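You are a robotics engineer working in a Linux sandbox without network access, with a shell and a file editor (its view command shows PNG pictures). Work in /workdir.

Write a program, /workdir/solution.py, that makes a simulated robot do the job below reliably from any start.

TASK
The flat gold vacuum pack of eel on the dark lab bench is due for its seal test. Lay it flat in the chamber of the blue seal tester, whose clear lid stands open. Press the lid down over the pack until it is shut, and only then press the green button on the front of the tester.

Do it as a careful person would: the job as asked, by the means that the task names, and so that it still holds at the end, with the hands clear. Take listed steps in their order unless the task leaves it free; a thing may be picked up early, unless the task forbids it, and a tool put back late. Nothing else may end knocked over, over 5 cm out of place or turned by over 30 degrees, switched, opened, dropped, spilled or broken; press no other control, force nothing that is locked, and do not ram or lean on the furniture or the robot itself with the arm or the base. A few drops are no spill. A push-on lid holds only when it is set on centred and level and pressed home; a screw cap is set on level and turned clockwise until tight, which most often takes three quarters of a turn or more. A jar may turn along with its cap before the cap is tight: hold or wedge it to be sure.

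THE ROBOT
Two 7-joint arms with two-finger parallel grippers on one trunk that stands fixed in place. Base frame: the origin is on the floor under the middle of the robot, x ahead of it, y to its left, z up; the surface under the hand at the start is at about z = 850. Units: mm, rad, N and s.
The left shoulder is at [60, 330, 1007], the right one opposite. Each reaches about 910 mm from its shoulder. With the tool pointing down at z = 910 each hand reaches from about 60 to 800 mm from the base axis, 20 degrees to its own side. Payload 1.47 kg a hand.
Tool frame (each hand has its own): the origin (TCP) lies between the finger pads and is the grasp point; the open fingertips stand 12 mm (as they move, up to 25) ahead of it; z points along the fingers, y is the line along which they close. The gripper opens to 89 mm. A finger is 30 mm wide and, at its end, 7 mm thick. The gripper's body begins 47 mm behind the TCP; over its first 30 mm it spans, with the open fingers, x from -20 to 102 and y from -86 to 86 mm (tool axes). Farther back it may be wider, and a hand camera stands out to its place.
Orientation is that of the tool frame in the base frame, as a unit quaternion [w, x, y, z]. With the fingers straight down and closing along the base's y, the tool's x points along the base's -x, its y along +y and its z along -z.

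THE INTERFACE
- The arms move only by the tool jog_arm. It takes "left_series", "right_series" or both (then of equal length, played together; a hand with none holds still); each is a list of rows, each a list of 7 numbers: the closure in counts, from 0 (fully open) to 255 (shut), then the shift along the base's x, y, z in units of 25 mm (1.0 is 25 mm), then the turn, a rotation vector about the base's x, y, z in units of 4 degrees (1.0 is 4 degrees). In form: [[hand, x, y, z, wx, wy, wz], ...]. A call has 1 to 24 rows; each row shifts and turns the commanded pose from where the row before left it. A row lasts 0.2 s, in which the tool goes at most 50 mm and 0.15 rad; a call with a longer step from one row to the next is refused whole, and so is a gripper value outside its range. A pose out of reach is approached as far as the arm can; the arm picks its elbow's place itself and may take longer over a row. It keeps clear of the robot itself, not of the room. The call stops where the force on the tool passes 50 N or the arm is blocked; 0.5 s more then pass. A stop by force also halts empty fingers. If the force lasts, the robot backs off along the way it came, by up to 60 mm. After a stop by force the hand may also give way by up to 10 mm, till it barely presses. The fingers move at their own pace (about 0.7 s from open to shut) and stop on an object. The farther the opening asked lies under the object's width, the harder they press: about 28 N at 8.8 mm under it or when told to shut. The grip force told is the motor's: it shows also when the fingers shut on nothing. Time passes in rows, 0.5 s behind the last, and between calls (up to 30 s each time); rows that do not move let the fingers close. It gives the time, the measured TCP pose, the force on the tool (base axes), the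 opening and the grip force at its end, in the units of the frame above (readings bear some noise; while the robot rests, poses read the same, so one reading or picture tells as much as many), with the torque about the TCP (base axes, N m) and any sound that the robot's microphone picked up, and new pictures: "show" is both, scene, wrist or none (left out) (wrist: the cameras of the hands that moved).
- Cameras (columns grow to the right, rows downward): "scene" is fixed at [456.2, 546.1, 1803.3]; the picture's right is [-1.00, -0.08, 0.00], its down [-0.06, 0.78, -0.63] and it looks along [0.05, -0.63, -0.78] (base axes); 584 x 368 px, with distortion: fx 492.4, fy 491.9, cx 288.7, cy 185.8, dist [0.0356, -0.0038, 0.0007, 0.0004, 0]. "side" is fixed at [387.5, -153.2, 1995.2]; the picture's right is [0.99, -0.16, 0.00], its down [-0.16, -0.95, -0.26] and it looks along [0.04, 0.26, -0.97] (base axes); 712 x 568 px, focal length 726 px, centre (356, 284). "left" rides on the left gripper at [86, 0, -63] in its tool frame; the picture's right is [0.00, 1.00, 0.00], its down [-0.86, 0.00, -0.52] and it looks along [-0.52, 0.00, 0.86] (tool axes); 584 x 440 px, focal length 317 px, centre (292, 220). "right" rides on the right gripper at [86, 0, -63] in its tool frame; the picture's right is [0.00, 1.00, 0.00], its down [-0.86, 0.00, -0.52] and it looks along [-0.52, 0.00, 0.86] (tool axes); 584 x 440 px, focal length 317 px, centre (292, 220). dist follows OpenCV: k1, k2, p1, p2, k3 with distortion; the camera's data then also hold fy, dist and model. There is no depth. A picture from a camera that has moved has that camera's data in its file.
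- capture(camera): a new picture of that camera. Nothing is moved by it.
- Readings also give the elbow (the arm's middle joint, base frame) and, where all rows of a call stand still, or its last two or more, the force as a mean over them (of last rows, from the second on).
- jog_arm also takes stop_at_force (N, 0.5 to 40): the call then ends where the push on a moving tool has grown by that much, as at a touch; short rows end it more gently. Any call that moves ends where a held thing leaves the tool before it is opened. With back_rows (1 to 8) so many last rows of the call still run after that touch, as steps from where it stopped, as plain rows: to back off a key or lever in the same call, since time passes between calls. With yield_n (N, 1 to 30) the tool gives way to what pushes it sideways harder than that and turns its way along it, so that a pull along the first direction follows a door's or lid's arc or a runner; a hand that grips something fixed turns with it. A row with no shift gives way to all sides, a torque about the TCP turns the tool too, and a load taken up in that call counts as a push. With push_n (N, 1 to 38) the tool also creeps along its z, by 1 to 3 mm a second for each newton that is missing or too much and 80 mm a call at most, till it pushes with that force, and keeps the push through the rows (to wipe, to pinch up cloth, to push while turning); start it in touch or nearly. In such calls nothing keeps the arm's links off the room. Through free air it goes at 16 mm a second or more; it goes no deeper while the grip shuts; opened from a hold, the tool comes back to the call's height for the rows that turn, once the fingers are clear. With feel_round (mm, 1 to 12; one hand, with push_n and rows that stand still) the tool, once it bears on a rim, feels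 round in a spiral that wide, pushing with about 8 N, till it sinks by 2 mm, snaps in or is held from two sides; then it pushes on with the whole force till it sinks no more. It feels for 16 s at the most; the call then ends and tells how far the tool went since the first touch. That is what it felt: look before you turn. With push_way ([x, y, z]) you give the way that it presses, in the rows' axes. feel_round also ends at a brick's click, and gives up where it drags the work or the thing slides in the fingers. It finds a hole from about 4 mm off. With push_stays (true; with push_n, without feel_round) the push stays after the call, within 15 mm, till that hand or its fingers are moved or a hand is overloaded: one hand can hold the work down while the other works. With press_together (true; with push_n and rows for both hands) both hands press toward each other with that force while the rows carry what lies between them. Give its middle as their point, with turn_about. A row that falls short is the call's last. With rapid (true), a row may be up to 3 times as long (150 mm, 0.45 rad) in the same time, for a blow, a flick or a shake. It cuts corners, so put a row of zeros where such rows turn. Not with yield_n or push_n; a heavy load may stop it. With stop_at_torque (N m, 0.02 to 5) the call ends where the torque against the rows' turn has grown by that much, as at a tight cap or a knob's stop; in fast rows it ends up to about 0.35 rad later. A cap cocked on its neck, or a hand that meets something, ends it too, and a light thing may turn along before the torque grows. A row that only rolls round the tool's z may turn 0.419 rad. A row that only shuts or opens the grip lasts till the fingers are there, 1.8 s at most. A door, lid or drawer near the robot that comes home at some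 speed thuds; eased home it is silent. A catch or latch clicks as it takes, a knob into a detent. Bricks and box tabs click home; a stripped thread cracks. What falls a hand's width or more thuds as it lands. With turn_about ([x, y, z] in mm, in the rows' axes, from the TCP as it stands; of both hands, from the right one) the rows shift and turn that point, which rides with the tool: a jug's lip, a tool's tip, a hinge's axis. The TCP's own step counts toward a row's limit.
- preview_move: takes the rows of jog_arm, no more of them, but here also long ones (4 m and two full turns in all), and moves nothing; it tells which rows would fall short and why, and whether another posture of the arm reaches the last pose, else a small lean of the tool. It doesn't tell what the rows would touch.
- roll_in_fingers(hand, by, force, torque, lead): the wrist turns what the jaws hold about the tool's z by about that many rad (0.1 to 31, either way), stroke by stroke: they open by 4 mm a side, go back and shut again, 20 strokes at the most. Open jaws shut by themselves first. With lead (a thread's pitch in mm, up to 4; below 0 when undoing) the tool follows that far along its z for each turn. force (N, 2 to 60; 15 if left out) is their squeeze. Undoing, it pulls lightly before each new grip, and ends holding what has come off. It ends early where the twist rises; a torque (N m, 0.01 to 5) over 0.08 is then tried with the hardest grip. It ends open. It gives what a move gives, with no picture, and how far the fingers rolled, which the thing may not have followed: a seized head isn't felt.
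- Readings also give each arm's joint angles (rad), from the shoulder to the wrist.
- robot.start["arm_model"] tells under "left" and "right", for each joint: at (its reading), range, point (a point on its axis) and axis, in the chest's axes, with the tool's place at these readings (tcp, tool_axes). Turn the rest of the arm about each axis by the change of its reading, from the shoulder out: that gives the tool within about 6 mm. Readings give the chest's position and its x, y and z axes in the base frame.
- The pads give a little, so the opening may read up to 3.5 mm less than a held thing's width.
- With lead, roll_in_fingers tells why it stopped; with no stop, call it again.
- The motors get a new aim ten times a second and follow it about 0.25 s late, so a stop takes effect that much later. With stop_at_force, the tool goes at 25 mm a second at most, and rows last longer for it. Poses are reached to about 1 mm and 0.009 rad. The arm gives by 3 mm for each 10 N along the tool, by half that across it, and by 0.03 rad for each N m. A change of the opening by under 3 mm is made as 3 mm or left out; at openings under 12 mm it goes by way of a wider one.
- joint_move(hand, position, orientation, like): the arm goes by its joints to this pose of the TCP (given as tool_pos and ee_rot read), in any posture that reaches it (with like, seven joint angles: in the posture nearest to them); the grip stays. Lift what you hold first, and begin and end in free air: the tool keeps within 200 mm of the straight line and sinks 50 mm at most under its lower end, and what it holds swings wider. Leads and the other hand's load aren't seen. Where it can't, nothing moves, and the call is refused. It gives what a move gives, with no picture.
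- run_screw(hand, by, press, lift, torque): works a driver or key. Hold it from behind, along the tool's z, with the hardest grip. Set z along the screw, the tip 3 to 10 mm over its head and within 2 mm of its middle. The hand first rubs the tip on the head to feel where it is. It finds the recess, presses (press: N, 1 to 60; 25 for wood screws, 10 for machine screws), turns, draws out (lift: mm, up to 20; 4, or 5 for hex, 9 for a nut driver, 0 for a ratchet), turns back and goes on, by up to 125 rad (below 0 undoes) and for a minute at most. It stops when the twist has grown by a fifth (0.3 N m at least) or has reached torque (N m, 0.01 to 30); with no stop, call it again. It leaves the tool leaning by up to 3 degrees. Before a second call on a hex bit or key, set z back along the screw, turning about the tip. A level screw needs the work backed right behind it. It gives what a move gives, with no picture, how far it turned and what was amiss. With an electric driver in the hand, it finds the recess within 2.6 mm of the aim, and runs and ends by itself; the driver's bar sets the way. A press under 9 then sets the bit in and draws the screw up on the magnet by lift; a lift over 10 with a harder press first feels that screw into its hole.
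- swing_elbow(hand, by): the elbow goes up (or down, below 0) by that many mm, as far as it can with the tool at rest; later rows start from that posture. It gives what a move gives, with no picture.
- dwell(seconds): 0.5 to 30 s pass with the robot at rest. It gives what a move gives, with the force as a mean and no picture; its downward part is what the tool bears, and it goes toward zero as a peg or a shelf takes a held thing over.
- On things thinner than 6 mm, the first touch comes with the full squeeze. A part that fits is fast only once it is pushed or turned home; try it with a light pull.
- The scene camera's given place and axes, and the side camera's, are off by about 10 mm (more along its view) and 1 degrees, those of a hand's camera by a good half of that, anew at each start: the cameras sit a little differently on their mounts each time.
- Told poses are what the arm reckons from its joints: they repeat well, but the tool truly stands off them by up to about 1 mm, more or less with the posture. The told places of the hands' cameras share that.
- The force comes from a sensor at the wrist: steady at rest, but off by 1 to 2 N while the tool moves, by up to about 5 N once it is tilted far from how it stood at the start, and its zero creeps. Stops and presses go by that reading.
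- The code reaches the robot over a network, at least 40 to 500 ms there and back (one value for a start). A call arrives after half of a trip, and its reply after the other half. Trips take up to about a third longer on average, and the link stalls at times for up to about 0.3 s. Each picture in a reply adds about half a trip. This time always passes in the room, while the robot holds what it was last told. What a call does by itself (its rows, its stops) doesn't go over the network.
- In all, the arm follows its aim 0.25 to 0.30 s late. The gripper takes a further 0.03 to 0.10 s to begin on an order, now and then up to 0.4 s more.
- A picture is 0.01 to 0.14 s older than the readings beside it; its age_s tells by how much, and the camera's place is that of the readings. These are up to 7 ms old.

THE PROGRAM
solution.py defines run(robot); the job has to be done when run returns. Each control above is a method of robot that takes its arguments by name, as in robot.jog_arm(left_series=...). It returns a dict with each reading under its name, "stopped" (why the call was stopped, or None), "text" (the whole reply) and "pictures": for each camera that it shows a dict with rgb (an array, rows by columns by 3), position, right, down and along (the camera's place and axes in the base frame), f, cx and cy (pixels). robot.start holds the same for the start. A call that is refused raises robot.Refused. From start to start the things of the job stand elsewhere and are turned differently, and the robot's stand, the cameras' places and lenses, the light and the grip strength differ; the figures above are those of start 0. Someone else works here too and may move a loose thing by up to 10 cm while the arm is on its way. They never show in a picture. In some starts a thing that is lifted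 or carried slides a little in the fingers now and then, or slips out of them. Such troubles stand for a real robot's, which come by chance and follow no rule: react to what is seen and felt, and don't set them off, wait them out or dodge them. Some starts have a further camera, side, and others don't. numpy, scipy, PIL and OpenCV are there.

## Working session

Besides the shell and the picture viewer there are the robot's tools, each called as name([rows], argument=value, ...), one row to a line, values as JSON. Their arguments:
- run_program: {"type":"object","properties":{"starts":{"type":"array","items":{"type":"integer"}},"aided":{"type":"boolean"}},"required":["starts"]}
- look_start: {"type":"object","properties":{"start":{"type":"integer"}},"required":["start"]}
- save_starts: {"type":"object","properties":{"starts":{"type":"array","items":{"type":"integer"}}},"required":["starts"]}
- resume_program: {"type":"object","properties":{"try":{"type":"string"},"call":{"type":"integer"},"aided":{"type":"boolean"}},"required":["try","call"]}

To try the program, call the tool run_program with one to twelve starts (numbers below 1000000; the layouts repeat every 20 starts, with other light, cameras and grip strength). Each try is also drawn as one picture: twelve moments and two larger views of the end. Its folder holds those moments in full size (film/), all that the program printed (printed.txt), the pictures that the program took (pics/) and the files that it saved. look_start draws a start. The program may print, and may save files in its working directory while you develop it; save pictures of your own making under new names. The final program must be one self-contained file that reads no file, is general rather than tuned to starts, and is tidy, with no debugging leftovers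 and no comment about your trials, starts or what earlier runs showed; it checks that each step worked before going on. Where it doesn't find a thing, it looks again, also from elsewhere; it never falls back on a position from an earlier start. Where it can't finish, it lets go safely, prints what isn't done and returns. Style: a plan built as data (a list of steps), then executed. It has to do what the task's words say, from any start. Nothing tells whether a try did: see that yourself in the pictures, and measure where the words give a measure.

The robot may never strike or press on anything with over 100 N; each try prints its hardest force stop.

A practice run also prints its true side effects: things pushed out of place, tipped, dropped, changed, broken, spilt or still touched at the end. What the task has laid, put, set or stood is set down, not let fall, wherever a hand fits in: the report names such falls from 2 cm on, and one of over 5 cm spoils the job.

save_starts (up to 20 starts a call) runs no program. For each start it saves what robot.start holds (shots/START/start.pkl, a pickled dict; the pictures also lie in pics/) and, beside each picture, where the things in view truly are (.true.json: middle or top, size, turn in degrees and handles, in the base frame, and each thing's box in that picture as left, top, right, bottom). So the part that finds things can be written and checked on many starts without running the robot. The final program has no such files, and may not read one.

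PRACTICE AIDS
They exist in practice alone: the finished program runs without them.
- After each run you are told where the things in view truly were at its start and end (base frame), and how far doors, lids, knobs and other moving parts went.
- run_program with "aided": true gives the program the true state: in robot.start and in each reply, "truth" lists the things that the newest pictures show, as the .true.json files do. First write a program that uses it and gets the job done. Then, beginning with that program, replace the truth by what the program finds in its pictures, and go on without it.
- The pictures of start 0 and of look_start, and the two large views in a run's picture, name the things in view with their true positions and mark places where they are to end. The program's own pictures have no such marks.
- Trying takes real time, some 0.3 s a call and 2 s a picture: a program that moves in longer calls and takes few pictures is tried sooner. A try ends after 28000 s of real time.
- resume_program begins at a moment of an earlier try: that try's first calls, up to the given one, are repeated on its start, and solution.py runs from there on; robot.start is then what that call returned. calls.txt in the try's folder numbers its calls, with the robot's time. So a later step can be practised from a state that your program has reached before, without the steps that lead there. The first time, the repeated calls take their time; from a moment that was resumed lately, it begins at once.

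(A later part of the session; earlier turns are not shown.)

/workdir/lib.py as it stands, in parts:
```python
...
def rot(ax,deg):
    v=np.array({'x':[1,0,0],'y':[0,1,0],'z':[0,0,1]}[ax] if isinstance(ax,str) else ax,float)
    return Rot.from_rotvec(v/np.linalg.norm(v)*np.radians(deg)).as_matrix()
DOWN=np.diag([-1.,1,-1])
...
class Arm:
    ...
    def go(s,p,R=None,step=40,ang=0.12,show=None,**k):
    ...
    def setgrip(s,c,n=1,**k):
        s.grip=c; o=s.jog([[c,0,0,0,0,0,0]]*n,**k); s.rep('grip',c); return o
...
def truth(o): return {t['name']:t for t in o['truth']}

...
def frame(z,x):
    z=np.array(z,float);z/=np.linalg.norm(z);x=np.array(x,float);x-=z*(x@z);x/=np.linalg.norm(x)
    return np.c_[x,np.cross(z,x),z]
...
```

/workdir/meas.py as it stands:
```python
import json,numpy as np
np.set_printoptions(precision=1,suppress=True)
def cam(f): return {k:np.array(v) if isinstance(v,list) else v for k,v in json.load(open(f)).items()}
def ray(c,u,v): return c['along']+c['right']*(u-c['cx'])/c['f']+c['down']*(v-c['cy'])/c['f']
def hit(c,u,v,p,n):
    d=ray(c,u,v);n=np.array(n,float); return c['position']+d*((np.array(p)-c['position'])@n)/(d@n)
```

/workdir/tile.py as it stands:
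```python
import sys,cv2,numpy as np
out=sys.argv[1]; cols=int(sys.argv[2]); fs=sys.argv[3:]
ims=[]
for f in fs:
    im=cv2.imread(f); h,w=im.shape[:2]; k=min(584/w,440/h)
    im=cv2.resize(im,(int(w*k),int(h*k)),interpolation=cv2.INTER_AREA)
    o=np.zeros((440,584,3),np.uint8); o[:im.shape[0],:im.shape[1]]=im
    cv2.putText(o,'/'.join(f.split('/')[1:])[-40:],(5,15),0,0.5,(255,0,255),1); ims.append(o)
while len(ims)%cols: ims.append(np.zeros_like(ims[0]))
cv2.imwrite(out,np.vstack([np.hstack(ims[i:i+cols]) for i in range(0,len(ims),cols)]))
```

run_program(starts=[5], aided=true)

```text
start 5: the program ran to its end; ended at 71 s after 70 calls; force stops 0; side effects: none; picture: runs/006_start5/film.png
truly, at the start (base frame, mm): vacuum-packed eel middle [432.0, -207.0, 858.0], turned -119.0 degrees; seal tester chamber top [690.0, 50.0, 972.0], turned -90.0 degrees; seal tester lid middle [819.0, 50.0, 1165.0], turned to 96.0 degrees (shut 0.0, open 96.0); seal tester test button middle [532.0, -90.0, 925.0], slid to -0.0 (shut 0.0, open 4.0); seal tester power switch middle [529.0, 200.0, 915.0], turned to 90.0 degrees (shut 0.0, open 90.0)
truly, at the end (base frame, mm): vacuum-packed eel middle [432.0, -207.0, 858.0], turned -119.0 degrees; seal tester chamber top [690.0, 50.0, 972.0], turned -90.0 degrees; seal tester lid middle [690.0, 50.0, 1031.0], turned to -0.0 degrees (shut 0.0, open 96.0); seal tester test button middle [532.0, -90.0, 925.0], slid to -0.0 (shut 0.0, open 4.0); seal tester power switch middle [529.0, 200.0, 915.0], turned to 90.0 degrees (shut 0.0, open 90.0); north lab bench sixth unit top drawer middle [579.0, -250.0, 703.0], slid to 0.0 (shut 0.0, open 432.0)
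truly, parts that move: seal tester lid turns from 0 (shut) to 96 (open) degrees: 96 at the start, -0 to 96 on the way, -0 at the end; seal tester test button slides from 0 (shut) to 4 (open) mm: -0 at the start, -0 to 4 on the way, -0 at the end; seal tester power switch turns from 0 (shut) to 90 (open) degrees: 90 at the start, 90 to 90 on the way, 90 at the end; north lab bench fifth unit top drawer slides from 0 (shut) to 432 (open) mm: 0 at the start, 0 to 0 on the way, 0 at the end; north lab bench sixth unit top drawer slides from 0 (shut) to 432 (open) mm: 0 at the start, 0 to 0 on the way, 0 at the end
005 F [-0.2, 0.7, -1.1] M [-0.07, -0.14, -0.09] gap 0.0 gf 16.0 stop None t 60.4
left go [513. -90. 925.] -> [503.2, -90.1, 924.2] rerr 0.000 F [-2.1, 0.2, -1.3] M [-0.02, -0.21, 0.02] gap 0.0 gf 14.9 stop stopped in row 9 (left hand): the force on the tool changed by as much as was asked; the commanded pose now lies on the row's line, as far along as the tool got t 62.8
    {'heard': 'click'} ['heard: click', "stopped in row 9 (left hand): the force on the tool changed by as much as was asked; the commanded pose now lies on the row's line, as far along as the tool got"] [-1.47, -0.452, 2.389, 2.063, -1.592, 0.695, 2.4]
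left go [504.7 -90.1 924.2] -> [504.3, -90.1, 924.2] rerr 0.002 F [-2.9, 0.0, -1.5] M [-0.03, -0.21, 0.03] gap 0.0 gf 15.5 stop None t 63.6
    {} [] [-1.47, -0.454, 2.389, 2.063, -1.593, 0.691, 2.4]
BTN 4.0
left go [506.2 -90.1 924.2] -> [504.4, -90.1, 924.2] rerr 0.003 F [-6.0, 1.2, -0.7] M [-0.04, -0.25, 0.05] gap 0.0 gf 14.8 stop None t 64.4
    {} [] [-1.47, -0.456, 2.388, 2.061, -1.595, 0.691, 2.402]
BTN 4.0
left go [507.7 -90.1 924.2] -> [504.6, -90.1, 924.2] rerr 0.003 F [-9.4, 3.6, 0.4] M [-0.04, -0.3, 0.15] gap 0.0 gf 15.3 stop None t 65.3
    {} [] [-1.47, -0.457, 2.388, 2.059, -1.59, 0.693, 2.4]
BTN 4.0
left go [509.2 -90.1 924.2] -> [504.6, -90.1, 924.2] rerr 0.003 F [-11.3, 4.3, 0.8] M [-0.06, -0.32, 0.14] gap 0.0 gf 14.7 stop None t 66.2
    {} [] [-1.47, -0.457, 2.388, 2.059, -1.592, 0.693, 2.402]
BTN 4.0
left go [510.7 -90.1 924.2] -> [504.7, -90.1, 924.2] rerr 0.003 F [-14.8, 5.5, 1.8] M [-0.07, -0.36, 0.17] gap 0.0 gf 15.2 stop None t 67.1
    {} [] [-1.47, -0.459, 2.386, 2.059, -1.592, 0.691, 2.402]
BTN 4.0
left go [512.2 -90.1 924.2] -> [504.7, -90.1, 924.2] rerr 0.003 F [-16.8, 6.2, 2.3] M [-0.07, -0.4, 0.2] gap 0.0 gf 15.2 stop None t 68.0
    {} [] [-1.47, -0.459, 2.386, 2.059, -1.593, 0.691, 2.403]
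BTN 4.0
left go [513.7 -90.1 924.2] -> [504.8, -90.2, 924.1] rerr 0.005 F [-21.6, 8.9, 3.7] M [-0.09, -0.46, 0.28] gap 0.0 gf 15.2 stop None t 69.0
    {} [] [-1.468, -0.461, 2.386, 2.058, -1.59, 0.691, 2.403]
BTN 4.0
left go [515.2 -90.1 924.2] -> [504.8, -90.2, 924.1] rerr 0.007 F [-23.7, 9.6, 4.3] M [-0.09, -0.49, 0.31] gap 0.0 gf 14.7 stop None t 69.9
    {} [] [-1.468, -0.463, 2.384, 2.058, -1.59, 0.691, 2.403]
BTN 4.0
left go [408. -30. 955.] -> [409.6, -29.3, 954.9] rerr 0.003 F [-0.4, 0.2, -1.5] M [-0.04, -0.19, -0.04] gap 0.0 gf 15.9 stop None t 71.4
    {} [] [-1.169, -0.002, 2.321, 2.428, -1.644, 1.033, 2.375]
```

```bash
cd /workdir; sed -e 's/{} \[\] //' -e 's/stop None //' -e 's/stopped in row.*got/TOUCH/' runs/006_start5/printed.txt | cut -c1-420 | head -84 | paste -sd'\n' | awk '/^left/{printf "\n%s",$0;next}{printf " %s",$0}' | cut -c1-700; python3 tile.py v/t.png 2 $(ls runs/006_start5/pics/*left.png | tail -n 10 | sed -n '1p;10p')
```

```text
left go [ 420  250 1230] -> [419.9, 249.9, 1230.9] rerr 0.004 F [-0.6, -0.4, 0.2] M [0.04, -0.08, 0.01] gap 26.8 gf 0.0 t 2.6
left go [ 420  250 1230] -> [419.8, 250.5, 1230.8] rerr 0.003 F [0.1, 0.0, 0.0] M [-0.01, 0.01, 0.01] gap 26.8 gf 0.1 t 6.0
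left go [ 420  250 1230] -> [419.7, 250.2, 1230.2] rerr 0.005 F [0.1, 0.3, 0.1] M [-0.05, 0.02, 0.02] gap 26.8 gf 0.0 t 10.2 {'stopped': None, 'text': 'left hand would fall short: row 1 (row 1: the arm is stretched; short by 343.0 mm and 0.0 rad; no clear posture reaches the last pose from here)', 'left hand would fall short': 'row 1 (row 1: the arm is stretched; short by 343.0 mm and 0.0 rad; no clear posture reaches the last pose from here)', 'truth': [{'name': 'vacuum-packed eel', 'centre': [432.0, -207.0, 858.0], 'size': [300.0, 104.0,
left go [ 685.   65. 1328.] -> [685.6, 66.1, 1327.9] rerr 0.007 F [0.0, -0.4, -1.4] M [-0.02, -0.16, 0.06] gap 26.8 gf 0.0 t 14.9     [-1.426, -0.592, 1.511, 1.689, -0.037, 0.054, 2.203]
left go [ 795.   65. 1322.] -> [794.7, 64.6, 1322.6] rerr 0.003 F [0.0, -0.4, -1.5] M [-0.02, -0.18, 0.07] gap 26.8 gf 0.1 t 16.9     [-2.101, -0.703, 2.046, 1.18, 0.058, 0.141, 2.126]
left go [ 835.   65. 1318.] -> [834.4, 65.4, 1318.2] rerr 0.003 F [-0.2, -0.5, -1.4] M [-0.01, -0.18, 0.09] gap 26.8 gf 0.1 t 19.2
left grip 255 -> [834.4, 65.2, 1317.7] rerr 0.009 F [-3.3, -1.2, -1.5] M [0.06, -0.19, 0.45] gap 11.5 gf 21.3 t 21.0
left go [ 781.6   65.  1316.7] -> [781.1, 65.0, 1316.7] rerr 0.013 F [0.1, -2.7, -0.6] M [0.39, -0.29, 0.2] gap 11.5 gf 21.2 t 22.4     [-2.119, -0.609, 2.154, 1.141, 0.026, 0.361, 2.051]
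left go [ 734.    65.  1306.7] -> [733.4, 65.3, 1306.7] rerr 0.011 F [-0.3, -2.8, -1.3] M [0.25, -0.31, 0.06] gap 11.5 gf 20.7 t 23.8     [-1.93, -0.466, 2.08, 1.272, -0.021, 0.531, 2.03]
left go [ 688.9   65.  1288.6] -> [689.3, 65.3, 1287.8] rerr 0.007 F [0.3, -1.0, -1.3] M [0.15, -0.26, -0.06] gap 11.5 gf 20.6 t 25.2     [-1.778, -0.332, 2.047, 1.363, -0.12, 0.695, 2.063]
left go [ 647.7   65.  1262.9] -> [647.6, 65.4, 1262.1] rerr 0.003 F [0.7, -1.7, -1.2] M [0.04, -0.29, -0.06] gap 11.5 gf 20.9 t 26.6     [-1.62, -0.225, 1.988, 1.435, -0.182, 0.852, 2.098]
left go [ 611.5   65.  1230.5] -> [611.6, 65.5, 1230.2] rerr 0.003 F [0.3, -1.8, -1.0] M [-0.04, -0.26, -0.03] gap 11.5 gf 20.4 t 28.1     [-1.51, -0.14, 1.963, 1.491, -0.215, 0.99, 2.133]
left go [ 581.5   65.  1192.3] -> [581.7, 65.5, 1191.5] rerr 0.007 F [1.0, -0.3, -0.8] M [0.08, -0.09, 0.11] gap 11.5 gf 20.4 t 30.2     [-1.454, -0.094, 1.955, 1.545, -0.195, 1.098, 2.149]
left go [ 558.6   65.  1149.4] -> [558.5, 65.5, 1150.1] rerr 0.006 F [-1.4, 0.3, -0.6] M [-0.35, -0.15, 0.17] gap 11.5 gf 21.3 t 31.6     [-1.531, -0.096, 2.032, 1.585, -0.105, 1.18, 2.117]
left go [ 543.5   65.  1103.2] -> [543.9, 65.3, 1103.7] rerr 0.012 F [1.0, -0.3, -0.2] M [-0.37, -0.1, 0.26] gap 11.5 gf 21.0 t 33.0     [-1.588, -0.18, 2.026, 1.607, 0.072, 1.246, 2.023]
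left go [ 539.    65.  1079.3] -> [539.0, 65.3, 1079.3] rerr 0.014 F [1.5, -0.6, -0.3] M [-0.35, -0.08, 0.29] gap 11.5 gf 21.4 t 34.2     [-1.634, -0.234, 2.035, 1.613, 0.161, 1.278, 1.97]
left go [ 537.   65. 1060.] -> [537.1, 65.6, 1060.7] rerr 0.012 F [0.4, -0.9, 0.0] M [-0.33, -0.12, 0.31] gap 11.5 gf 20.4 t 35.2     [-1.712, -0.279, 2.086, 1.6, 0.222, 1.314, 1.934]
left go [ 536.4   65.  1050.3] -> [536.6, 65.4, 1050.4] rerr 0.010 F [0.7, 0.2, -0.2] M [-0.32, -0.1, 0.29] gap 11.5 gf 21.4 t 36.0     [-1.742, -0.316, 2.094, 1.587, 0.26, 1.339, 1.909]    LID 3.5
left go [ 536.3   65.  1045.4] -> [536.6, 65.3, 1045.9] rerr 0.010 F [1.8, 1.2, -0.1] M [-0.28, -0.03, 0.3] gap 11.5 gf 21.7 t 36.9     [-1.758, -0.332, 2.1, 1.58, 0.279, 1.351, 1.897]    LID 2.5
left go [ 536.2   65.  1040.5] -> [536.5, 65.4, 1040.3] rerr 0.010 F [2.1, 1.1, 0.1] M [-0.19, -0.18, 0.31] gap 11.5 gf 21.7 t 37.8     [-1.772, -0.347, 2.105, 1.578, 0.298, 1.36, 1.885]    LID 1.4
left go [ 536.3   65.  1035.7] -> [536.6, 65.4, 1035.7] rerr 0.011 F [3.2, 0.6, 0.0] M [-0.21, -0.14, 0.29] gap 11.5 gf 21.1 t 38.7     [-1.785, -0.361, 2.11, 1.573, 0.314, 1.368, 1.874]    LID 0.3
left go [ 536.4   65.  1030.8] -> [537.0, 65.5, 1034.0] rerr 0.012 F [0.9, 1.3, 2.5] M [-0.15, -0.11, 0.29] gap 11.5 gf 20.6 t 39.6     [-1.801, -0.375, 2.115, 1.56, 0.332, 1.384, 1.864]    LID -0.0
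left grip 177.4 -> [536.7, 65.4, 1030.8] rerr 0.002 F [-0.3, 0.0, 0.1] M [-0.01, -0.03, 0.01] gap 27.2 gf 0.0 t 41.8     [-1.803, -0.384, 2.119, 1.56, 0.33, 1.384, 1.855]    LID -0.0
left go [ 536.4   65.  1080.8] -> [536.6, 66.1, 1080.7] rerr 0.002 F [0.0, 0.0, 0.1] M [-0.01, 0.01, 0.0] gap 27.2 gf 0.0 t 43.1    LID -0.0
left go [ 582.   50. 1080.] -> [582.2, 50.6, 1080.6] rerr 0.004 F [-0.3, 0.1, 0.5] M [-0.04, -0.04, 0.01] gap 0.0 gf 15.6 t 44.2
left go [ 582.   50. 1050.] -> [582.2, 50.8, 1064.6] rerr 0.000 F [-0.2, 0.2, 0.4] M [-0.04, 0.0, 0.01] gap 0.0 gf 15.4 stop TOUCH t 46.4     {} ["TOUCH"] [-2.046, -0.597, 2.173, 1.171, 0.48, 1.599, 1.803]    LID -0.0
left go [ 582.2   50.8 1062.6] -> [582.2, 50.9, 1064.5] rerr 0.002 F [-0.1, 0.2, 3.0] M [-0.05, 0.02, 0.0] gap 0.0 gf 15.6 t 47.3     [-2.042, -0.595, 2.171, 1.176, 0.48, 1.593, 1.803]    LID -0.0
left go [ 582.2   50.8 1060.6] -> [582.2, 50.9, 1064.5] rerr 0.004 F [-0.4, 0.2, 6.0] M [-0.01, 0.03, 0.02] gap 0.0 gf 16.1 t 48.2     [-2.04, -0.593, 2.169, 1.18, 0.48, 1.592, 1.803]    LID -0.0
left go [ 582.2   50.8 1058.6] -> [582.1, 51.0, 1064.5] rerr 0.004 F [-0.6, 0.2, 8.9] M [0.01, 0.05, 0.02] gap 0.0 gf 16.1 t 49.1     [-2.037, -0.592, 2.168, 1.182, 0.48, 1.588, 1.801]    LID -0.0
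left go [ 582.2   50.8 1056.6] -> [582.1, 51.0, 1064.6] rerr 0.007 F [-1.0, 0.1, 11.8] M [0.05, 0.07, 0.04] gap 0.0 gf 15.5 t 50.0     [-2.035, -0.592, 2.166, 1.185, 0.48, 1.587, 1.801]    LID -0.0
left go [ 582.2   50.8 1054.6] -> [582.1, 51.0, 1064.6] rerr 0.008 F [-1.5, 0.2, 14.7] M [0.07, 0.09, 0.03] gap 0.0 gf 15.2 t 50.9     [-2.033, -0.59, 2.162, 1.187, 0.48, 1.585, 1.801]    LID -0.0
left go [ 582.2   50.8 1052.6] -> [582.0, 51.0, 1064.6] rerr 0.009 F [-2.2, 0.3, 17.4] M [0.09, 0.1, 0.03] gap 0.0 gf 15.9 t 51.7     [-2.03, -0.59, 2.161, 1.19, 0.48, 1.581, 1.801]    LID -0.0
left go [ 582.2   50.8 1112.6] -> [581.8, 51.1, 1111.8] rerr 0.000 F [0.2, 0.4, 0.2] M [-0.08, 0.03, 0.01] gap 0.0 gf 15.9 t 52.8    LID -0.0
left go [ 470.  -50. 1130.] -> [469.5, -49.9, 1129.2] rerr 0.003 F [-0.2, -0.1, -0.1] M [0.0, -0.01, 0.0] gap 0.0 gf 15.4 t 56.3
left go [438. -90. 955.] -> [438.2, -89.9, 954.3] rerr 0.003 F [0.0, -0.1, -1.4] M [-0.02, -0.17, 0.01] gap 0.0 gf 15.4 t 59.3     [-1.321, -0.257, 2.417, 2.189, -1.532, 0.887, 2.327]
left go [483. -90. 925.] -> [483.2, -89.6, 923.8] rerr 0.005 F [-0.2, 0.7, -1.1] M [-0.07, -0.14, -0.09] gap 0.0 gf 16.0 t 60.4
left go [513. -90. 925.] -> [503.2, -90.1, 924.2] rerr 0.000 F [-2.1, 0.2, -1.3] M [-0.02, -0.21, 0.02] gap 0.0 gf 14.9 stop TOUCH t 62.8     {'heard': 'click'} ['heard: click', "TOUCH"] [-1.47, -0.452, 2.389, 2.063, -1.592, 0.695, 2.4]
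left go [504.7 -90.1 924.2] -> [504.3, -90.1, 924.2] rerr 0.002 F [-2.9, 0.0, -1.5] M [-0.03, -0.21, 0.03] gap 0.0 gf 15.5 t 63.6     [-1.47, -0.454, 2.389, 2.063, -1.593, 0.691, 2.4] BTN 4.0
left go [506.2 -90.1 924.2] -> [504.4, -90.1, 924.2] rerr 0.003 F [-6.0, 1.2, -0.7] M [-0.04, -0.25, 0.05] gap 0.0 gf 14.8 t 64.4
```

View /workdir/v/t.png

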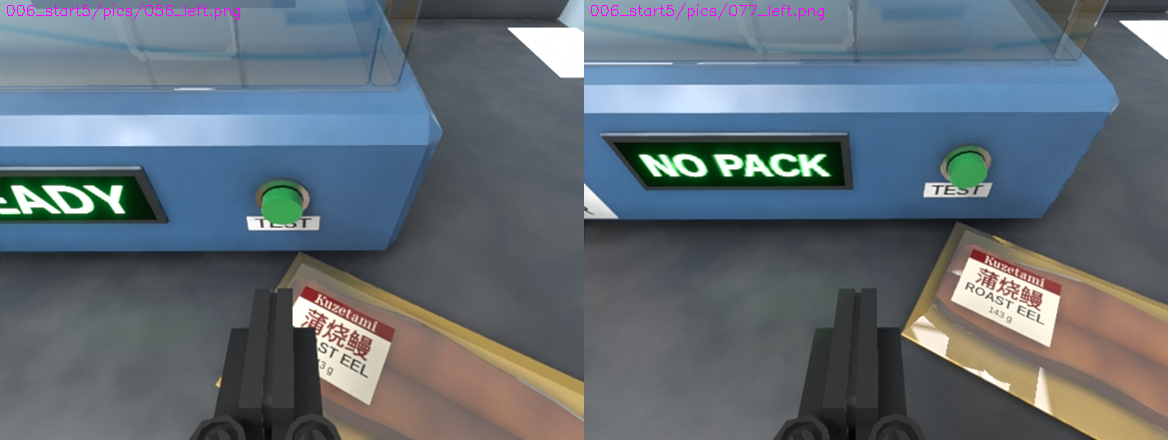

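```bash
cd /workdir; cat > solution.py <<'E'
import sys; sys.path.insert(0,'/workdir')
from lib import *
def run(robot):
    T=truth(robot.start); C=np.array(T['seal tester chamber']['top'])
    r=Arm(robot,'right'); l=Arm(robot,'left')
    r.rep=l.rep=lambda *a:None
    def pack():
        e=truth(robot.capture(camera='side'))['vacuum-packed eel']; print('   PACK',e['centre'],e['yaw'],e['tilt']); return np.array(e['centre']),e['yaw']
    def st(n): o=r.last; print(n,o['right_tool_pos'],o['right_contact_force'],o['right_moment'],o['right_finger_gap'],o['right_gripper_force'],o['right_elbow'],bool(o['stopped']))
    c,y=pack(); ax=np.array([np.cos(np.radians(y)),np.sin(np.radians(y)),0])
    R=frame([0,0,-1],ax); 
    r.go([380,-300,1150],frame([0,0,-1],[0,-1,0])); r.go([c[0],c[1],1000],R); print(r.last['right_joint angles'])
    for off in [-100,-70,-45,-20,0,25,50]:
        p=c+ax*off; r.grip=0
        r.go([p[0],p[1],890]); r.go([p[0],p[1],860],step=3,stop_at_force=2); st('touch %d'%off)
        r.go([p[0],p[1],871.5]); r.setgrip(90); st('  grip')
        if off in(-45,-20,0,25):
            r.go(r.p+[0,0,30],step=10); r.setgrip(90,3); st('  up'); pack(); r.go(r.p+[0,0,-30],step=10)
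        r.setgrip(0)
    c,y=pack(); ax=np.array([np.cos(np.radians(y)),np.sin(np.radians(y)),0]); nx=np.array([-ax[1],ax[0],0])
    r.go(r.p+[0,0,50]); p=c-ax*15
    r.go([p[0],p[1],910],frame([0,0,-1],-nx))
    r.go([p[0],p[1],870],step=3,stop_at_force=2); st('top')
    r.go(r.p+[0,0,-2.5]); st('press')
    r.go(r.p-nx*40,step=8); st('drag'); pack()
    r.go(r.p+ax*30,rot('z',-15)@r.R,step=8,ang=0.05); st('drag'); pack()
    r.go(r.p+[0,0,150])
    # gripper portrait
    r.go([380,-60,1130],frame([0,0,-1],[0,-1,0]))
    l.go([420,250,1230],rot('z',60)@DOWN); l.go([420,250,1230],rot('z',150)@DOWN);l.go([400,250,1230],frame([0,0,-1],[0,1,0]))
    l.go([380,150,1215],frame([0,-1,-0.6],[0,1,-1])) if 0 else None
    l.go([380,170,1190],frame([0,-1,-0.9],[0,1,0]) if 0 else frame([0,-0.8,-0.6],[0,0.6,-0.8]),show='wrist'); print(l.last['left_tool_pos'],l.last['left_joint angles'],l.last['stopped'])
    r.setgrip(30); robot.capture(camera='left')
    r.setgrip(0); r.go(r.p,frame([0,0,-1],[1,0,0])); robot.capture(camera='left'); st('end')
E
```

```text
(no output)
```

run_program(starts=[3], aided=true)

```text
start 3: the program ran to its end; ended at 122 s after 74 calls; force stops 0; side effects: none; picture: runs/007_start3/film.png
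truly, at the start (base frame, mm): vacuum-packed eel middle [455.0, -274.0, 858.0], turned -39.0 degrees; seal tester chamber top [640.0, 50.0, 972.0], turned -90.0 degrees; seal tester lid middle [769.0, 50.0, 1165.0], turned to 96.0 degrees (shut 0.0, open 96.0); seal tester test button middle [482.0, -90.0, 925.0], slid to -0.0 (shut 0.0, open 4.0); seal tester power switch middle [479.0, 200.0, 915.0], turned to 90.0 degrees (shut 0.0, open 90.0); swab reader read button middle [562.0, 540.0, 920.0], slid to -0.0 (shut 0.0, open 4.0)
truly, at the end (base frame, mm): vacuum-packed eel middle [455.0, -274.0, 858.0], turned -39.0 degrees; seal tester chamber top [640.0, 50.0, 972.0], turned -90.0 degrees; seal tester lid middle [769.0, 50.0, 1165.0], turned to 96.0 degrees (shut 0.0, open 96.0); seal tester test button middle [482.0, -90.0, 925.0], slid to -0.0 (shut 0.0, open 4.0); seal tester power switch middle [479.0, 200.0, 915.0], turned to 90.0 degrees (shut 0.0, open 90.0)
truly, parts that move: seal tester lid turns from 0 (shut) to 96 (open) degrees: 96 at the start, 96 to 96 on the way, 96 at the end; seal tester test button slides from 0 (shut) to 4 (open) mm: -0 at the start, -0 to -0 on the way, -0 at the end; seal tester power switch turns from 0 (shut) to 90 (open) degrees: 90 at the start, 90 to 90 on the way, 90 at the end; swab reader read button slides from 0 (shut) to 4 (open) mm: -0 at the start, -0 to -0 on the way, -0 at the end; north lab bench sixth unit top drawer slides from 0 (shut) to 432 (open) mm: 0 at the start, 0 to 0 on the way, 0 at the end
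 0.1] [-0.01, 0.02, 0.0] 88.9 0.0 [305.0, -488.1, 949.1] False
  grip [322.6, -258.4, 1026.5] [0.0, 0.0, -0.1] [0.01, 0.0, -0.01] 58.1 0.1 [309.2, -486.1, 958.9] False
touch -45 [341.5, -273.6, 1015.0] [0.1, 0.0, 0.1] [0.0, 0.02, 0.0] 88.9 0.0 [304.1, -489.1, 942.9] False
  grip [341.3, -273.9, 1026.0] [0.0, 0.0, 0.0] [0.0, 0.01, -0.01] 58.1 0.0 [305.0, -490.0, 955.1] False
  up [341.6, -274.0, 1055.8] [0.2, 0.0, -0.1] [0.0, 0.04, 0.0] 58.1 0.0 [310.9, -487.9, 983.0] False
   PACK [455.0, -274.0, 858.0] -39.0 0
touch -20 [361.0, -289.5, 1014.4] [0.0, -0.2, 0.1] [0.02, 0.01, 0.0] 88.9 0.0 [303.1, -488.1, 938.1] False
  grip [361.1, -289.7, 1026.3] [0.1, 0.0, 0.1] [0.01, 0.03, 0.0] 58.1 0.1 [305.1, -490.0, 950.2] False
  up [360.8, -289.6, 1056.4] [0.1, -0.1, -0.1] [0.02, 0.03, 0.0] 58.1 0.1 [310.1, -488.9, 979.1] False
   PACK [455.0, -274.0, 858.0] -39.0 0
touch 0 [376.7, -302.1, 1021.8] [0.3, -0.1, 0.2] [0.01, 0.05, 0.0] 88.9 0.0 [306.1, -485.0, 941.9] False
  grip [376.8, -302.2, 1032.9] [0.2, -0.3, -0.1] [0.04, 0.04, 0.0] 58.1 0.0 [306.8, -485.9, 953.0] False
  up [376.9, -302.5, 1062.7] [0.1, -0.3, 0.1] [0.04, 0.03, 0.0] 58.1 0.0 [311.0, -489.0, 983.1] False
   PACK [455.0, -274.0, 858.0] -39.0 0
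touch 25 [378.8, -304.0, 1031.3] [0.1, 0.0, 0.1] [0.0, 0.02, 0.0] 88.9 0.0 [307.1, -486.1, 951.0] False
  grip [378.4, -303.8, 1042.4] [0.4, -0.1, 0.0] [0.01, 0.06, 0.0] 58.1 0.1 [309.2, -486.9, 962.1] False
  up [378.5, -304.2, 1072.5] [0.2, -0.1, -0.1] [0.03, 0.03, -0.01] 58.1 0.1 [313.0, -485.1, 991.2] False
   PACK [455.0, -274.0, 858.0] -39.0 0
touch 50 [379.8, -305.1, 1042.2] [0.2, -0.1, 0.1] [0.02, 0.03, 0.0] 88.9 0.1 [309.0, -487.1, 962.1] False
  grip [379.8, -305.1, 1053.6] [0.3, -0.1, 0.0] [0.02, 0.05, -0.01] 58.1 0.1 [310.1, -488.0, 973.0] False
   PACK [455.0, -274.0, 858.0] -39.0 0
top [329.6, -264.9, 1051.8] [0.1, -0.1, 0.2] [0.01, 0.02, 0.0] 88.9 0.0 [232.0, -570.0, 1047.8] False
press [329.6, -264.8, 1049.2] [-0.1, -0.2, 0.2] [0.03, -0.01, 0.0] 88.9 0.1 [230.9, -570.2, 1046.0] False
drag [311.4, -283.1, 1048.5] [-0.1, -0.3, 0.3] [0.04, -0.01, 0.0] 88.9 0.0 [233.9, -570.9, 1026.2] True
   PACK [455.0, -274.0, 858.0] -39.0 0
drag [327.5, -291.8, 1046.9] [0.3, -0.1, 0.0] [0.02, 0.05, -0.01] 88.9 0.0 [236.1, -570.0, 1020.1] True
   PACK [455.0, -274.0, 858.0] -39.0 0
[379.8, 170.0, 1189.4] [0.771, -0.691, -0.576, 2.199, 0.555, 1.309, 1.749] None
end [378.4, -59.5, 1128.8] [0.0, 0.0, 0.2] [-0.01, 0.01, -0.01] 88.9 0.1 [348.0, -324.9, 1083.0] False
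```

```bash
cd /workdir; python3 - <<'E'
from meas import *
c=cam('shots/0/pics/000_right.json')
print('bench corner',hit(c,200,49,[0,0,850],[0,0,1]),hit(c,234,372,[0,0,850],[0,0,1]))
print('floor/wall',hit(c,227,20,[0,0,0],[0,0,1]))
c=cam('shots/0/pics/000_scene.json')
print('bench corner',hit(c,392,128,[0,0,850],[0,0,1]))
for y in(-530,-560):print('frame',hit(c,495,90,[0,y,0],[0,1,0]),hit(c,525,5,[0,y,0],[0,1,0]))
c=cam('shots/0/pics/000_left.json')
print('swab',hit(c,526,180,[0,0,850],[0,0,1]),hit(c,552,112,[0,0,850],[0,0,1]),'reader',hit(c,462,232,[0,0,880],[0,0,1]))
E
python3 tile.py v/t.png 3 $(ls runs/007_start3/pics/*left.png | tail -n 3)
```

```text
bench corner [ 260.2 -443.2  850. ] [ 912.2 -463.7  850. ]
floor/wall [ 212.5 -554.9    0. ]
bench corner [ 252.4 -447.8  850. ]
frame [ -13.7 -530.   933.3] [  -1.5 -530.  1183.3]
frame [ -26.8 -560.   909.1] [ -14.2 -560.  1166. ]
swab [437.1 682.1 850. ] [337.6 679.4 850. ] reader [511.2 592.1 880. ]
```

View /workdir/v/t.png

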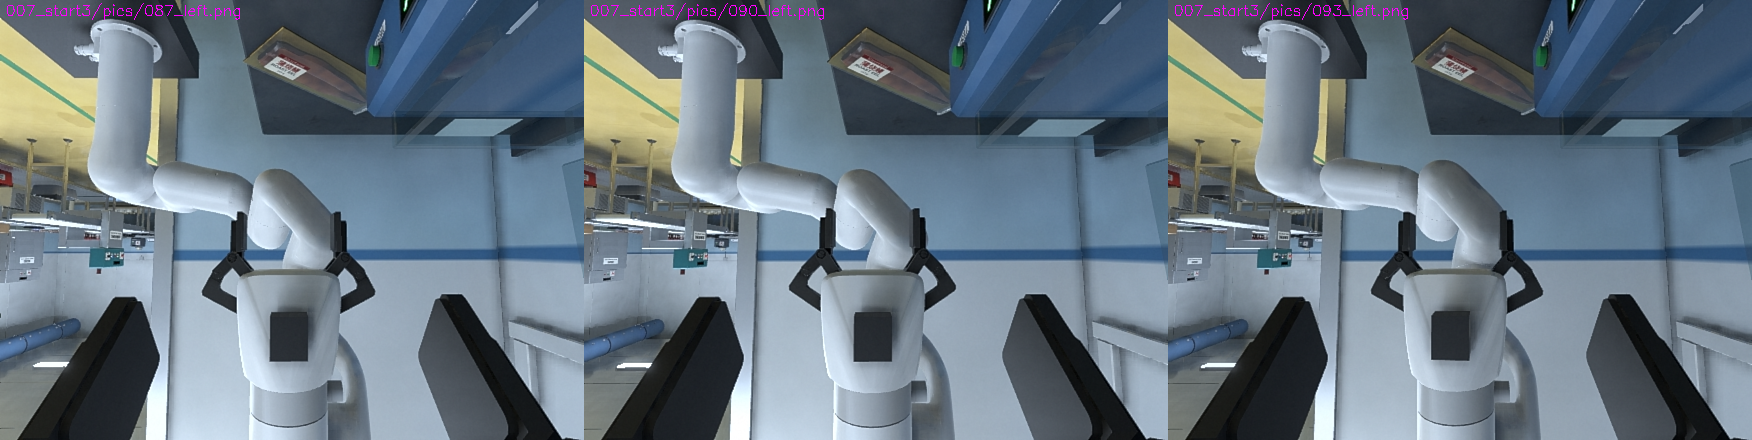

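```bash
cd /workdir; cat > rect.py <<'E'
import pickle,json,glob,numpy as np,cv2
from lib import *
def tr(s):
    T={}
    for f in glob.glob(f'shots/{s}/pics/*.true.json'):
        for t in json.load(open(f))['things']: T[t['name']]=t
    return T
def ld(s): return pickle.load(open(f'shots/{s}/start.pkl','rb'))
def proj(c,P):
    d=P-c['position']; z=d@c['along']; return np.stack([c['cx']+c['f']*(d@c['right'])/z,c['cy']+c['f']*(d@c['down'])/z],-1)
if __name__=='__main__':
    rows=[]
    for s,h in [(1,'right'),(21,'right'),(6,'right'),(2,'left'),(7,'right'),(11,'left')]:
        c=ld(s)['pictures'][h]; e=tr(s)['vacuum-packed eel']; R=rot('z',e['yaw'])
        X,Y=np.meshgrid(np.arange(-175,175,.5),np.arange(70,-70,-.5))
        P=np.stack([X,Y,0*X+2],-1)@R.T+e['centre']
        uv=proj(c,P).astype(np.float32); im=cv2.remap(c['rgb'],uv[...,0],uv[...,1],cv2.INTER_CUBIC)
        for x in range(-150,151,50): cv2.line(im,(2*(x+175),0),(2*(x+175),12),(0,255,0)); cv2.line(im,(2*(x+175),135),(2*(x+175),145),(0,255,0))
        rows.append(im)
    cv2.imwrite('v/t.png',np.vstack([np.hstack(rows[i:i+2]) for i in (0,2,4)])[...,::-1])
E
python3 rect.py; python3 - <<'E'
import cv2,numpy as np
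from rect import *
ims=[ld(s)['pictures'][h]['rgb'][250:] for s,h in [(0,'left'),(1,'right'),(2,'left'),(8,'right')]]
g=lambda im:cv2.resize((255*(im/255.)**0.6).astype(np.uint8),None,fx=1.5,fy=1.5)
cv2.imwrite('v/t2.png',np.vstack([np.hstack([g(ims[0]),g(ims[1])]),np.hstack([g(ims[2]),g(ims[3])])])[...,::-1])
E
```

```text
(no output)
```

View /workdir/v/t.png

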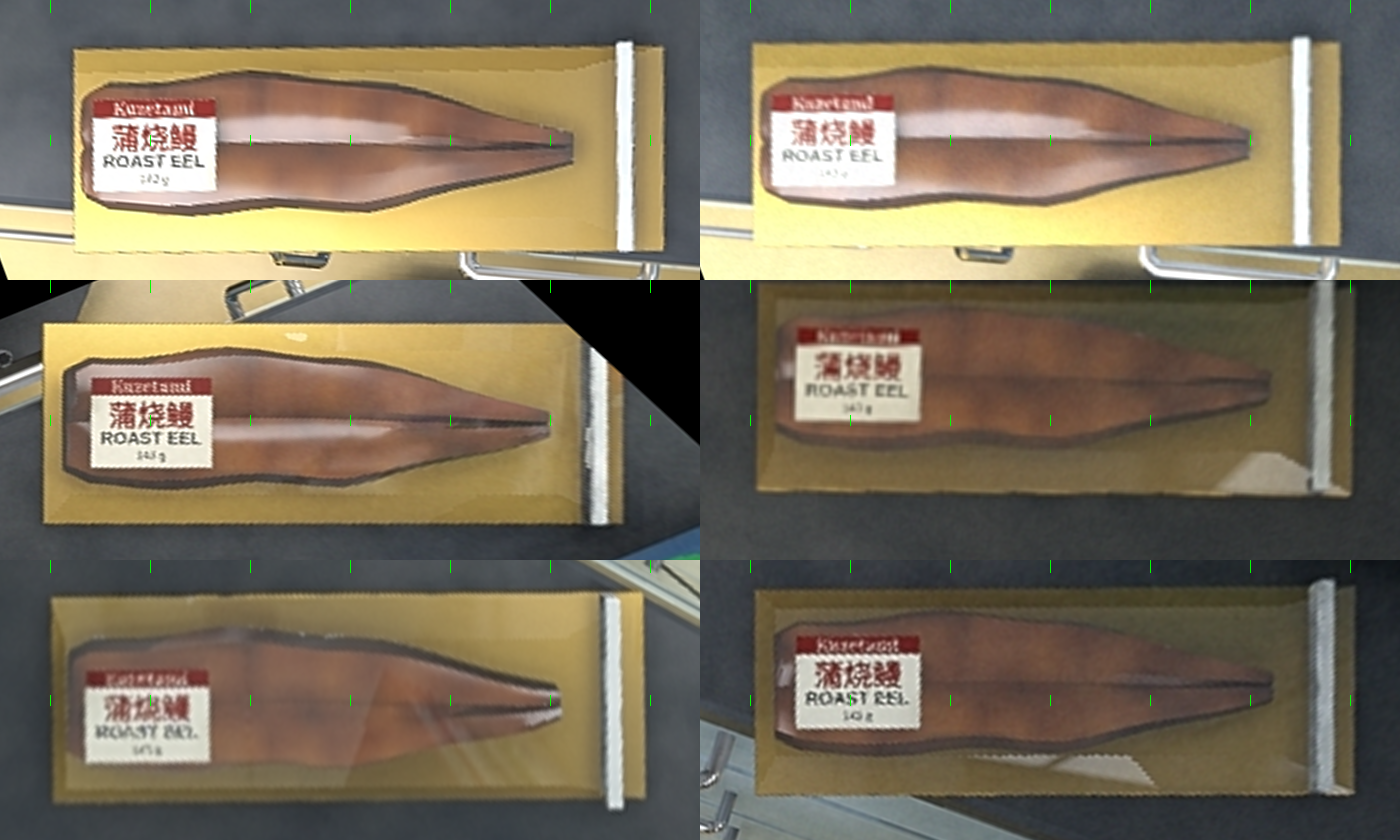

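View /workdir/v/t2.png

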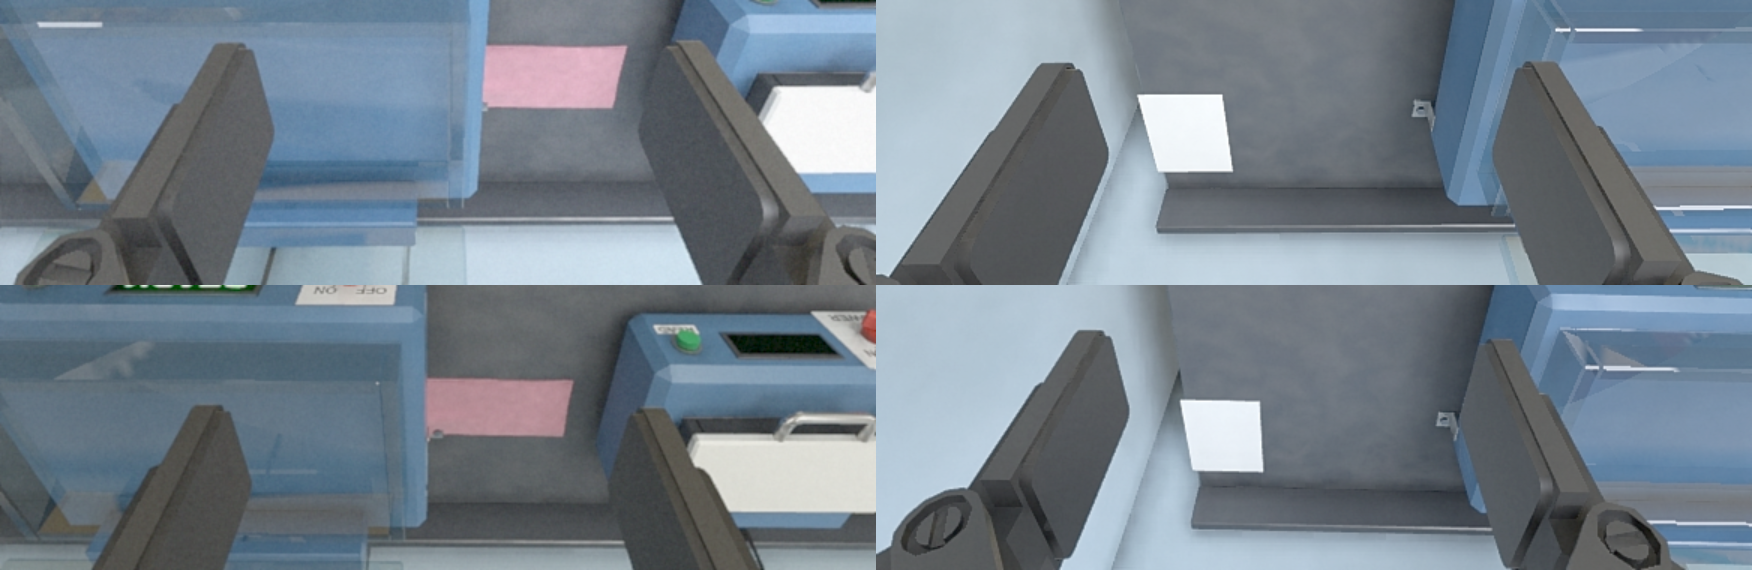

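```bash
cd /workdir; cat > vis.py <<'E'
import cv2
import numpy as np
from scipy.ndimage import map_coordinates
from scipy.optimize import least_squares
from scipy.spatial.transform import Rotation

BENCH_Z = 850.0

def turn_z(angle):
    return Rotation.from_rotvec([0, 0, angle]).as_matrix()

def unit(v):
    v = np.asarray(v, float)
    return v / np.linalg.norm(v, axis=-1, keepdims=True)

def sample(image, uv):
    return map_coordinates(image, [uv[..., 1], uv[..., 0]], order=1, mode="nearest")

class View:
    def __init__(self, picture, mount=np.zeros(6)):
        self.rgb = picture["rgb"]
        axes = np.array([picture["right"], picture["down"], picture["along"]], float).T
        self.position = np.array(picture["position"], float) + axes @ mount[:3]
        self.axes = axes @ Rotation.from_rotvec(mount[3:]).as_matrix()
        self.focal = np.array([picture["f"], picture.get("fy", picture["f"])], float)
        self.centre = np.array([picture["cx"], picture["cy"]], float) - 0.5
        self.dist = np.array(picture.get("dist", np.zeros(5)), float)

    def project(self, points):
        d = (np.asarray(points, float) - self.position) @ self.axes
        xy = d[..., :2] / np.maximum(d[..., 2:], 1e-3)
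        r2 = np.minimum((xy ** 2).sum(-1, keepdims=True), 2.0)
        return xy * (1 + self.dist[0] * r2 + self.dist[1] * r2 ** 2) * self.focal + self.centre

    def at_height(self, uv, z):
        xy = (np.asarray(uv, float) - self.centre) / self.focal
        r2 = (xy ** 2).sum()
        ray = self.axes @ np.append(xy / (1 + self.dist[0] * r2 + self.dist[1] * r2 ** 2), 1)
        return self.position + ray * (z - self.position[2]) / ray[2]

    def inside(self, uv, margin=0):
        size = np.array(self.rgb.shape[1::-1]) - 1
        return ((uv >= margin) & (uv <= size - margin)).all(-1)

FM = dict(inner=44.4, outer=51.5, tip=12.5, half=15.0, back=57)
def finger_outline(m=FM):
    i, o, t, h = m['inner'], m['outer'], m['tip'], m['half']
    edges = [((h, o - 1.5, t), (h, i + 3, t), 4), ((h - 6, i, t), (6 - h, i, t), 10),
             ((-h, i, t - 6), (-h, i, t - 30), 14), ((h, o, t - 12), (h, o, t - 3), 8)]
    points, ways, sides = [], [], []
    for side in (1, -1):
        for a, b, n in edges:
            a, b = np.array(a) * [1, side, 1], np.array(b) * [1, side, 1]
            points += list(np.linspace(a, b, n))
            ways += [side * unit(b - a)] * n
    return np.array(points), np.array(ways)

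def edge_normals(view, points, ways):
    along = unit(view.project(points + ways) - view.project(points))
    return np.stack([along[:, 1], -along[:, 0]], -1) * -1

def strongest_edge(image, uv, normals, reach):
    steps = np.arange(-reach, reach + 0.01, 0.25)
    line = uv[:, None] + steps[None, :, None] * normals[:, None]
    rise = sample(image, line + normals[:, None]) - sample(image, line - normals[:, None])
    return uv + steps[rise.argmax(1), None] * normals, rise.max(1)

def calibrate(picture, p, R, m=FM):
    local, ways = finger_outline(m)
    points, ways = local @ R.T + p, ways @ R.T
    told = View(picture)
    grey = cv2.GaussianBlur(picture["rgb"].astype(np.float32), (0, 0), 0.8) @ np.float32([0.1, 0.4, 0.5])
    log = np.log(cv2.GaussianBlur(grey, (0, 0), 1.0) + 10)
    normals = edge_normals(told, points, ways)
    grid = np.stack(np.meshgrid(*[np.arange(-15, 15.1, 1.0)] * 2, np.arange(-18, 18.1, 1.5)), -1).reshape(-1, 3)
    uv = told.project(points[None] - (grid @ told.axes.T)[:, None])
    score = np.clip(sample(log, uv + 3 * normals) - sample(log, uv - 3 * normals), -0.4, 0.4).mean(1)
    mount = np.r_[grid[score.argmax()], np.zeros(3)]
    prior = np.r_[[6.0] * 3, [0.008] * 3]
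    for reach in (5, 2.5):
        found, rise = strongest_edge(grey, View(picture, mount).project(points), normals, reach)
        good = rise > 4
        def residuals(x):
            off = ((View(picture, x).project(points) - found) * normals).sum(1)[good]
            return np.r_[np.sqrt(np.log1p((off / 0.7) ** 2)) * np.sign(off) * 0.5, x / prior]
        mount = least_squares(residuals, mount, x_scale=prior).x
    off = ((View(picture, mount).project(points) - found) * normals).sum(1)
    return mount, np.mean(good & (np.abs(off) < 1.5)), off, score.max()
E
cat > t_cal.py <<'E'
from rect import *
import vis,time
ims=[];offs=[];M={}
t=time.time()
for s in range(40):
    d=ld(s)
    for h in ['left','right']:
        p=np.array(d[h+'_tool_pos']);R=qR(d[h+'_ee_rot']);pic=d['pictures'][h]
        m,q,off,sc=vis.calibrate(pic,p,R); offs.append(off); M[s,h]=m
        if q<0.75 or s<2: print(s,h,m[:3],np.degrees(m[3:]),round(q,2),round(sc,2))
        if (s,h) in [(0,'left'),(1,'right')]:
            im=cv2.resize((255*(pic['rgb']/255.)**0.6).astype(np.uint8),None,fx=3,fy=3)
            for u in vis.View(pic,m).project(vis.finger_outline()[0]@R.T+p): cv2.circle(im,tuple(np.round(u*3+1).astype(int)),2,(255,0,0),-1)
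            ims.append(im[800:1250])
print(time.time()-t); print(np.median(offs,0)); A=np.array(list(M.values())); print(A.mean(0),A.std(0))
cv2.imwrite('v/t.png',np.vstack(ims)[...,::-1])
E
python3 t_cal.py
```

```text
0 left [-4.15  3.32  0.19] [-0.14 -0.03 -0.1 ] 0.79 0.29
0 right [  3.87   2.32 -11.8 ] [-0.08  0.06  0.05] 0.5 0.26
1 left [-2.05 -4.03  1.63] [-0.06 -0.05 -0.02] 0.76 0.33
1 right [4.09 0.4  5.93] [-0.09  0.07  0.11] 0.89 0.38
2 left [  1.41 -14.07  -2.79] [ 0.09 -0.01 -0.1 ] 0.74 0.29
4 right [ 0.16 -3.99  3.4 ] [-0.01  0.02  0.04] 0.69 0.29
6 right [-0.2   0.58 -7.96] [-0.1   0.04  0.02] 0.54 0.26
7 right [ 0.83 -3.88  2.76] [-0.05 -0.06 -0.14] 0.71 0.25
9 right [-1.67 -5.17 -2.76] [ 0.   -0.03  0.11] 0.72 0.27
10 right [ 7.46  3.83 -0.39] [-0.13  0.18  0.13] 0.53 0.25
11 right [-0.12 -1.17 17.17] [0.04 0.16 0.51] 0.71 0.29
16 right [11.07 -1.98 -1.74] [-0.04  0.15  0.03] 0.51 0.25
20 left [-0.22  6.67 -9.56] [-0.11  0.09  0.14] 0.65 0.31
20 right [ 4.21  6.18 15.34] [-0.17 -0.07 -0.08] 0.69 0.26
24 right [ 1.7  -0.38 11.22] [-0.09 -0.18 -0.32] 0.65 0.26
26 right [  8.1   -4.94 -10.57] [-0.05  0.1   0.08] 0.54 0.25
27 right [ 2.78 -4.97  8.43] [ 0.01  0.04 -0.05] 0.67 0.28
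33 right [-1.08 -3.1  11.34] [-0.04 -0.08 -0.46] 0.72 0.35
36 right [-2.56  2.13 -2.42] [-0.08 -0.03 -0.03] 0.74 0.26
18.615904569625854
[ 1.11  1.08  1.3   1.79 -0.14 -0.22 -0.13 -0.21 -0.24 -0.1  -0.25 -0.18 -0.2  -0.1   0.01 -0.04  0.03 -0.    0.03  0.   -0.09 -0.07 -0.15 -0.18
 -0.07 -0.01 -0.   -0.07 -0.23 -0.24 -0.27 -0.25 -0.17 -0.16 -0.19 -0.17  1.13  1.09  1.04  1.12 -0.31 -0.31 -0.27 -0.29 -0.18 -0.18 -0.12 -0.07
 -0.09 -0.06 -0.01 -0.06  0.03 -0.01 -0.08 -0.03 -0.09 -0.07 -0.12 -0.12 -0.12 -0.08 -0.13 -0.15 -0.3  -0.32 -0.29 -0.31 -0.3  -0.29 -0.29 -0.3 ]
[ 0.68 -0.15  0.95 -0.    0.    0.  ] [3.64 3.78 7.13 0.   0.   0.01]
```

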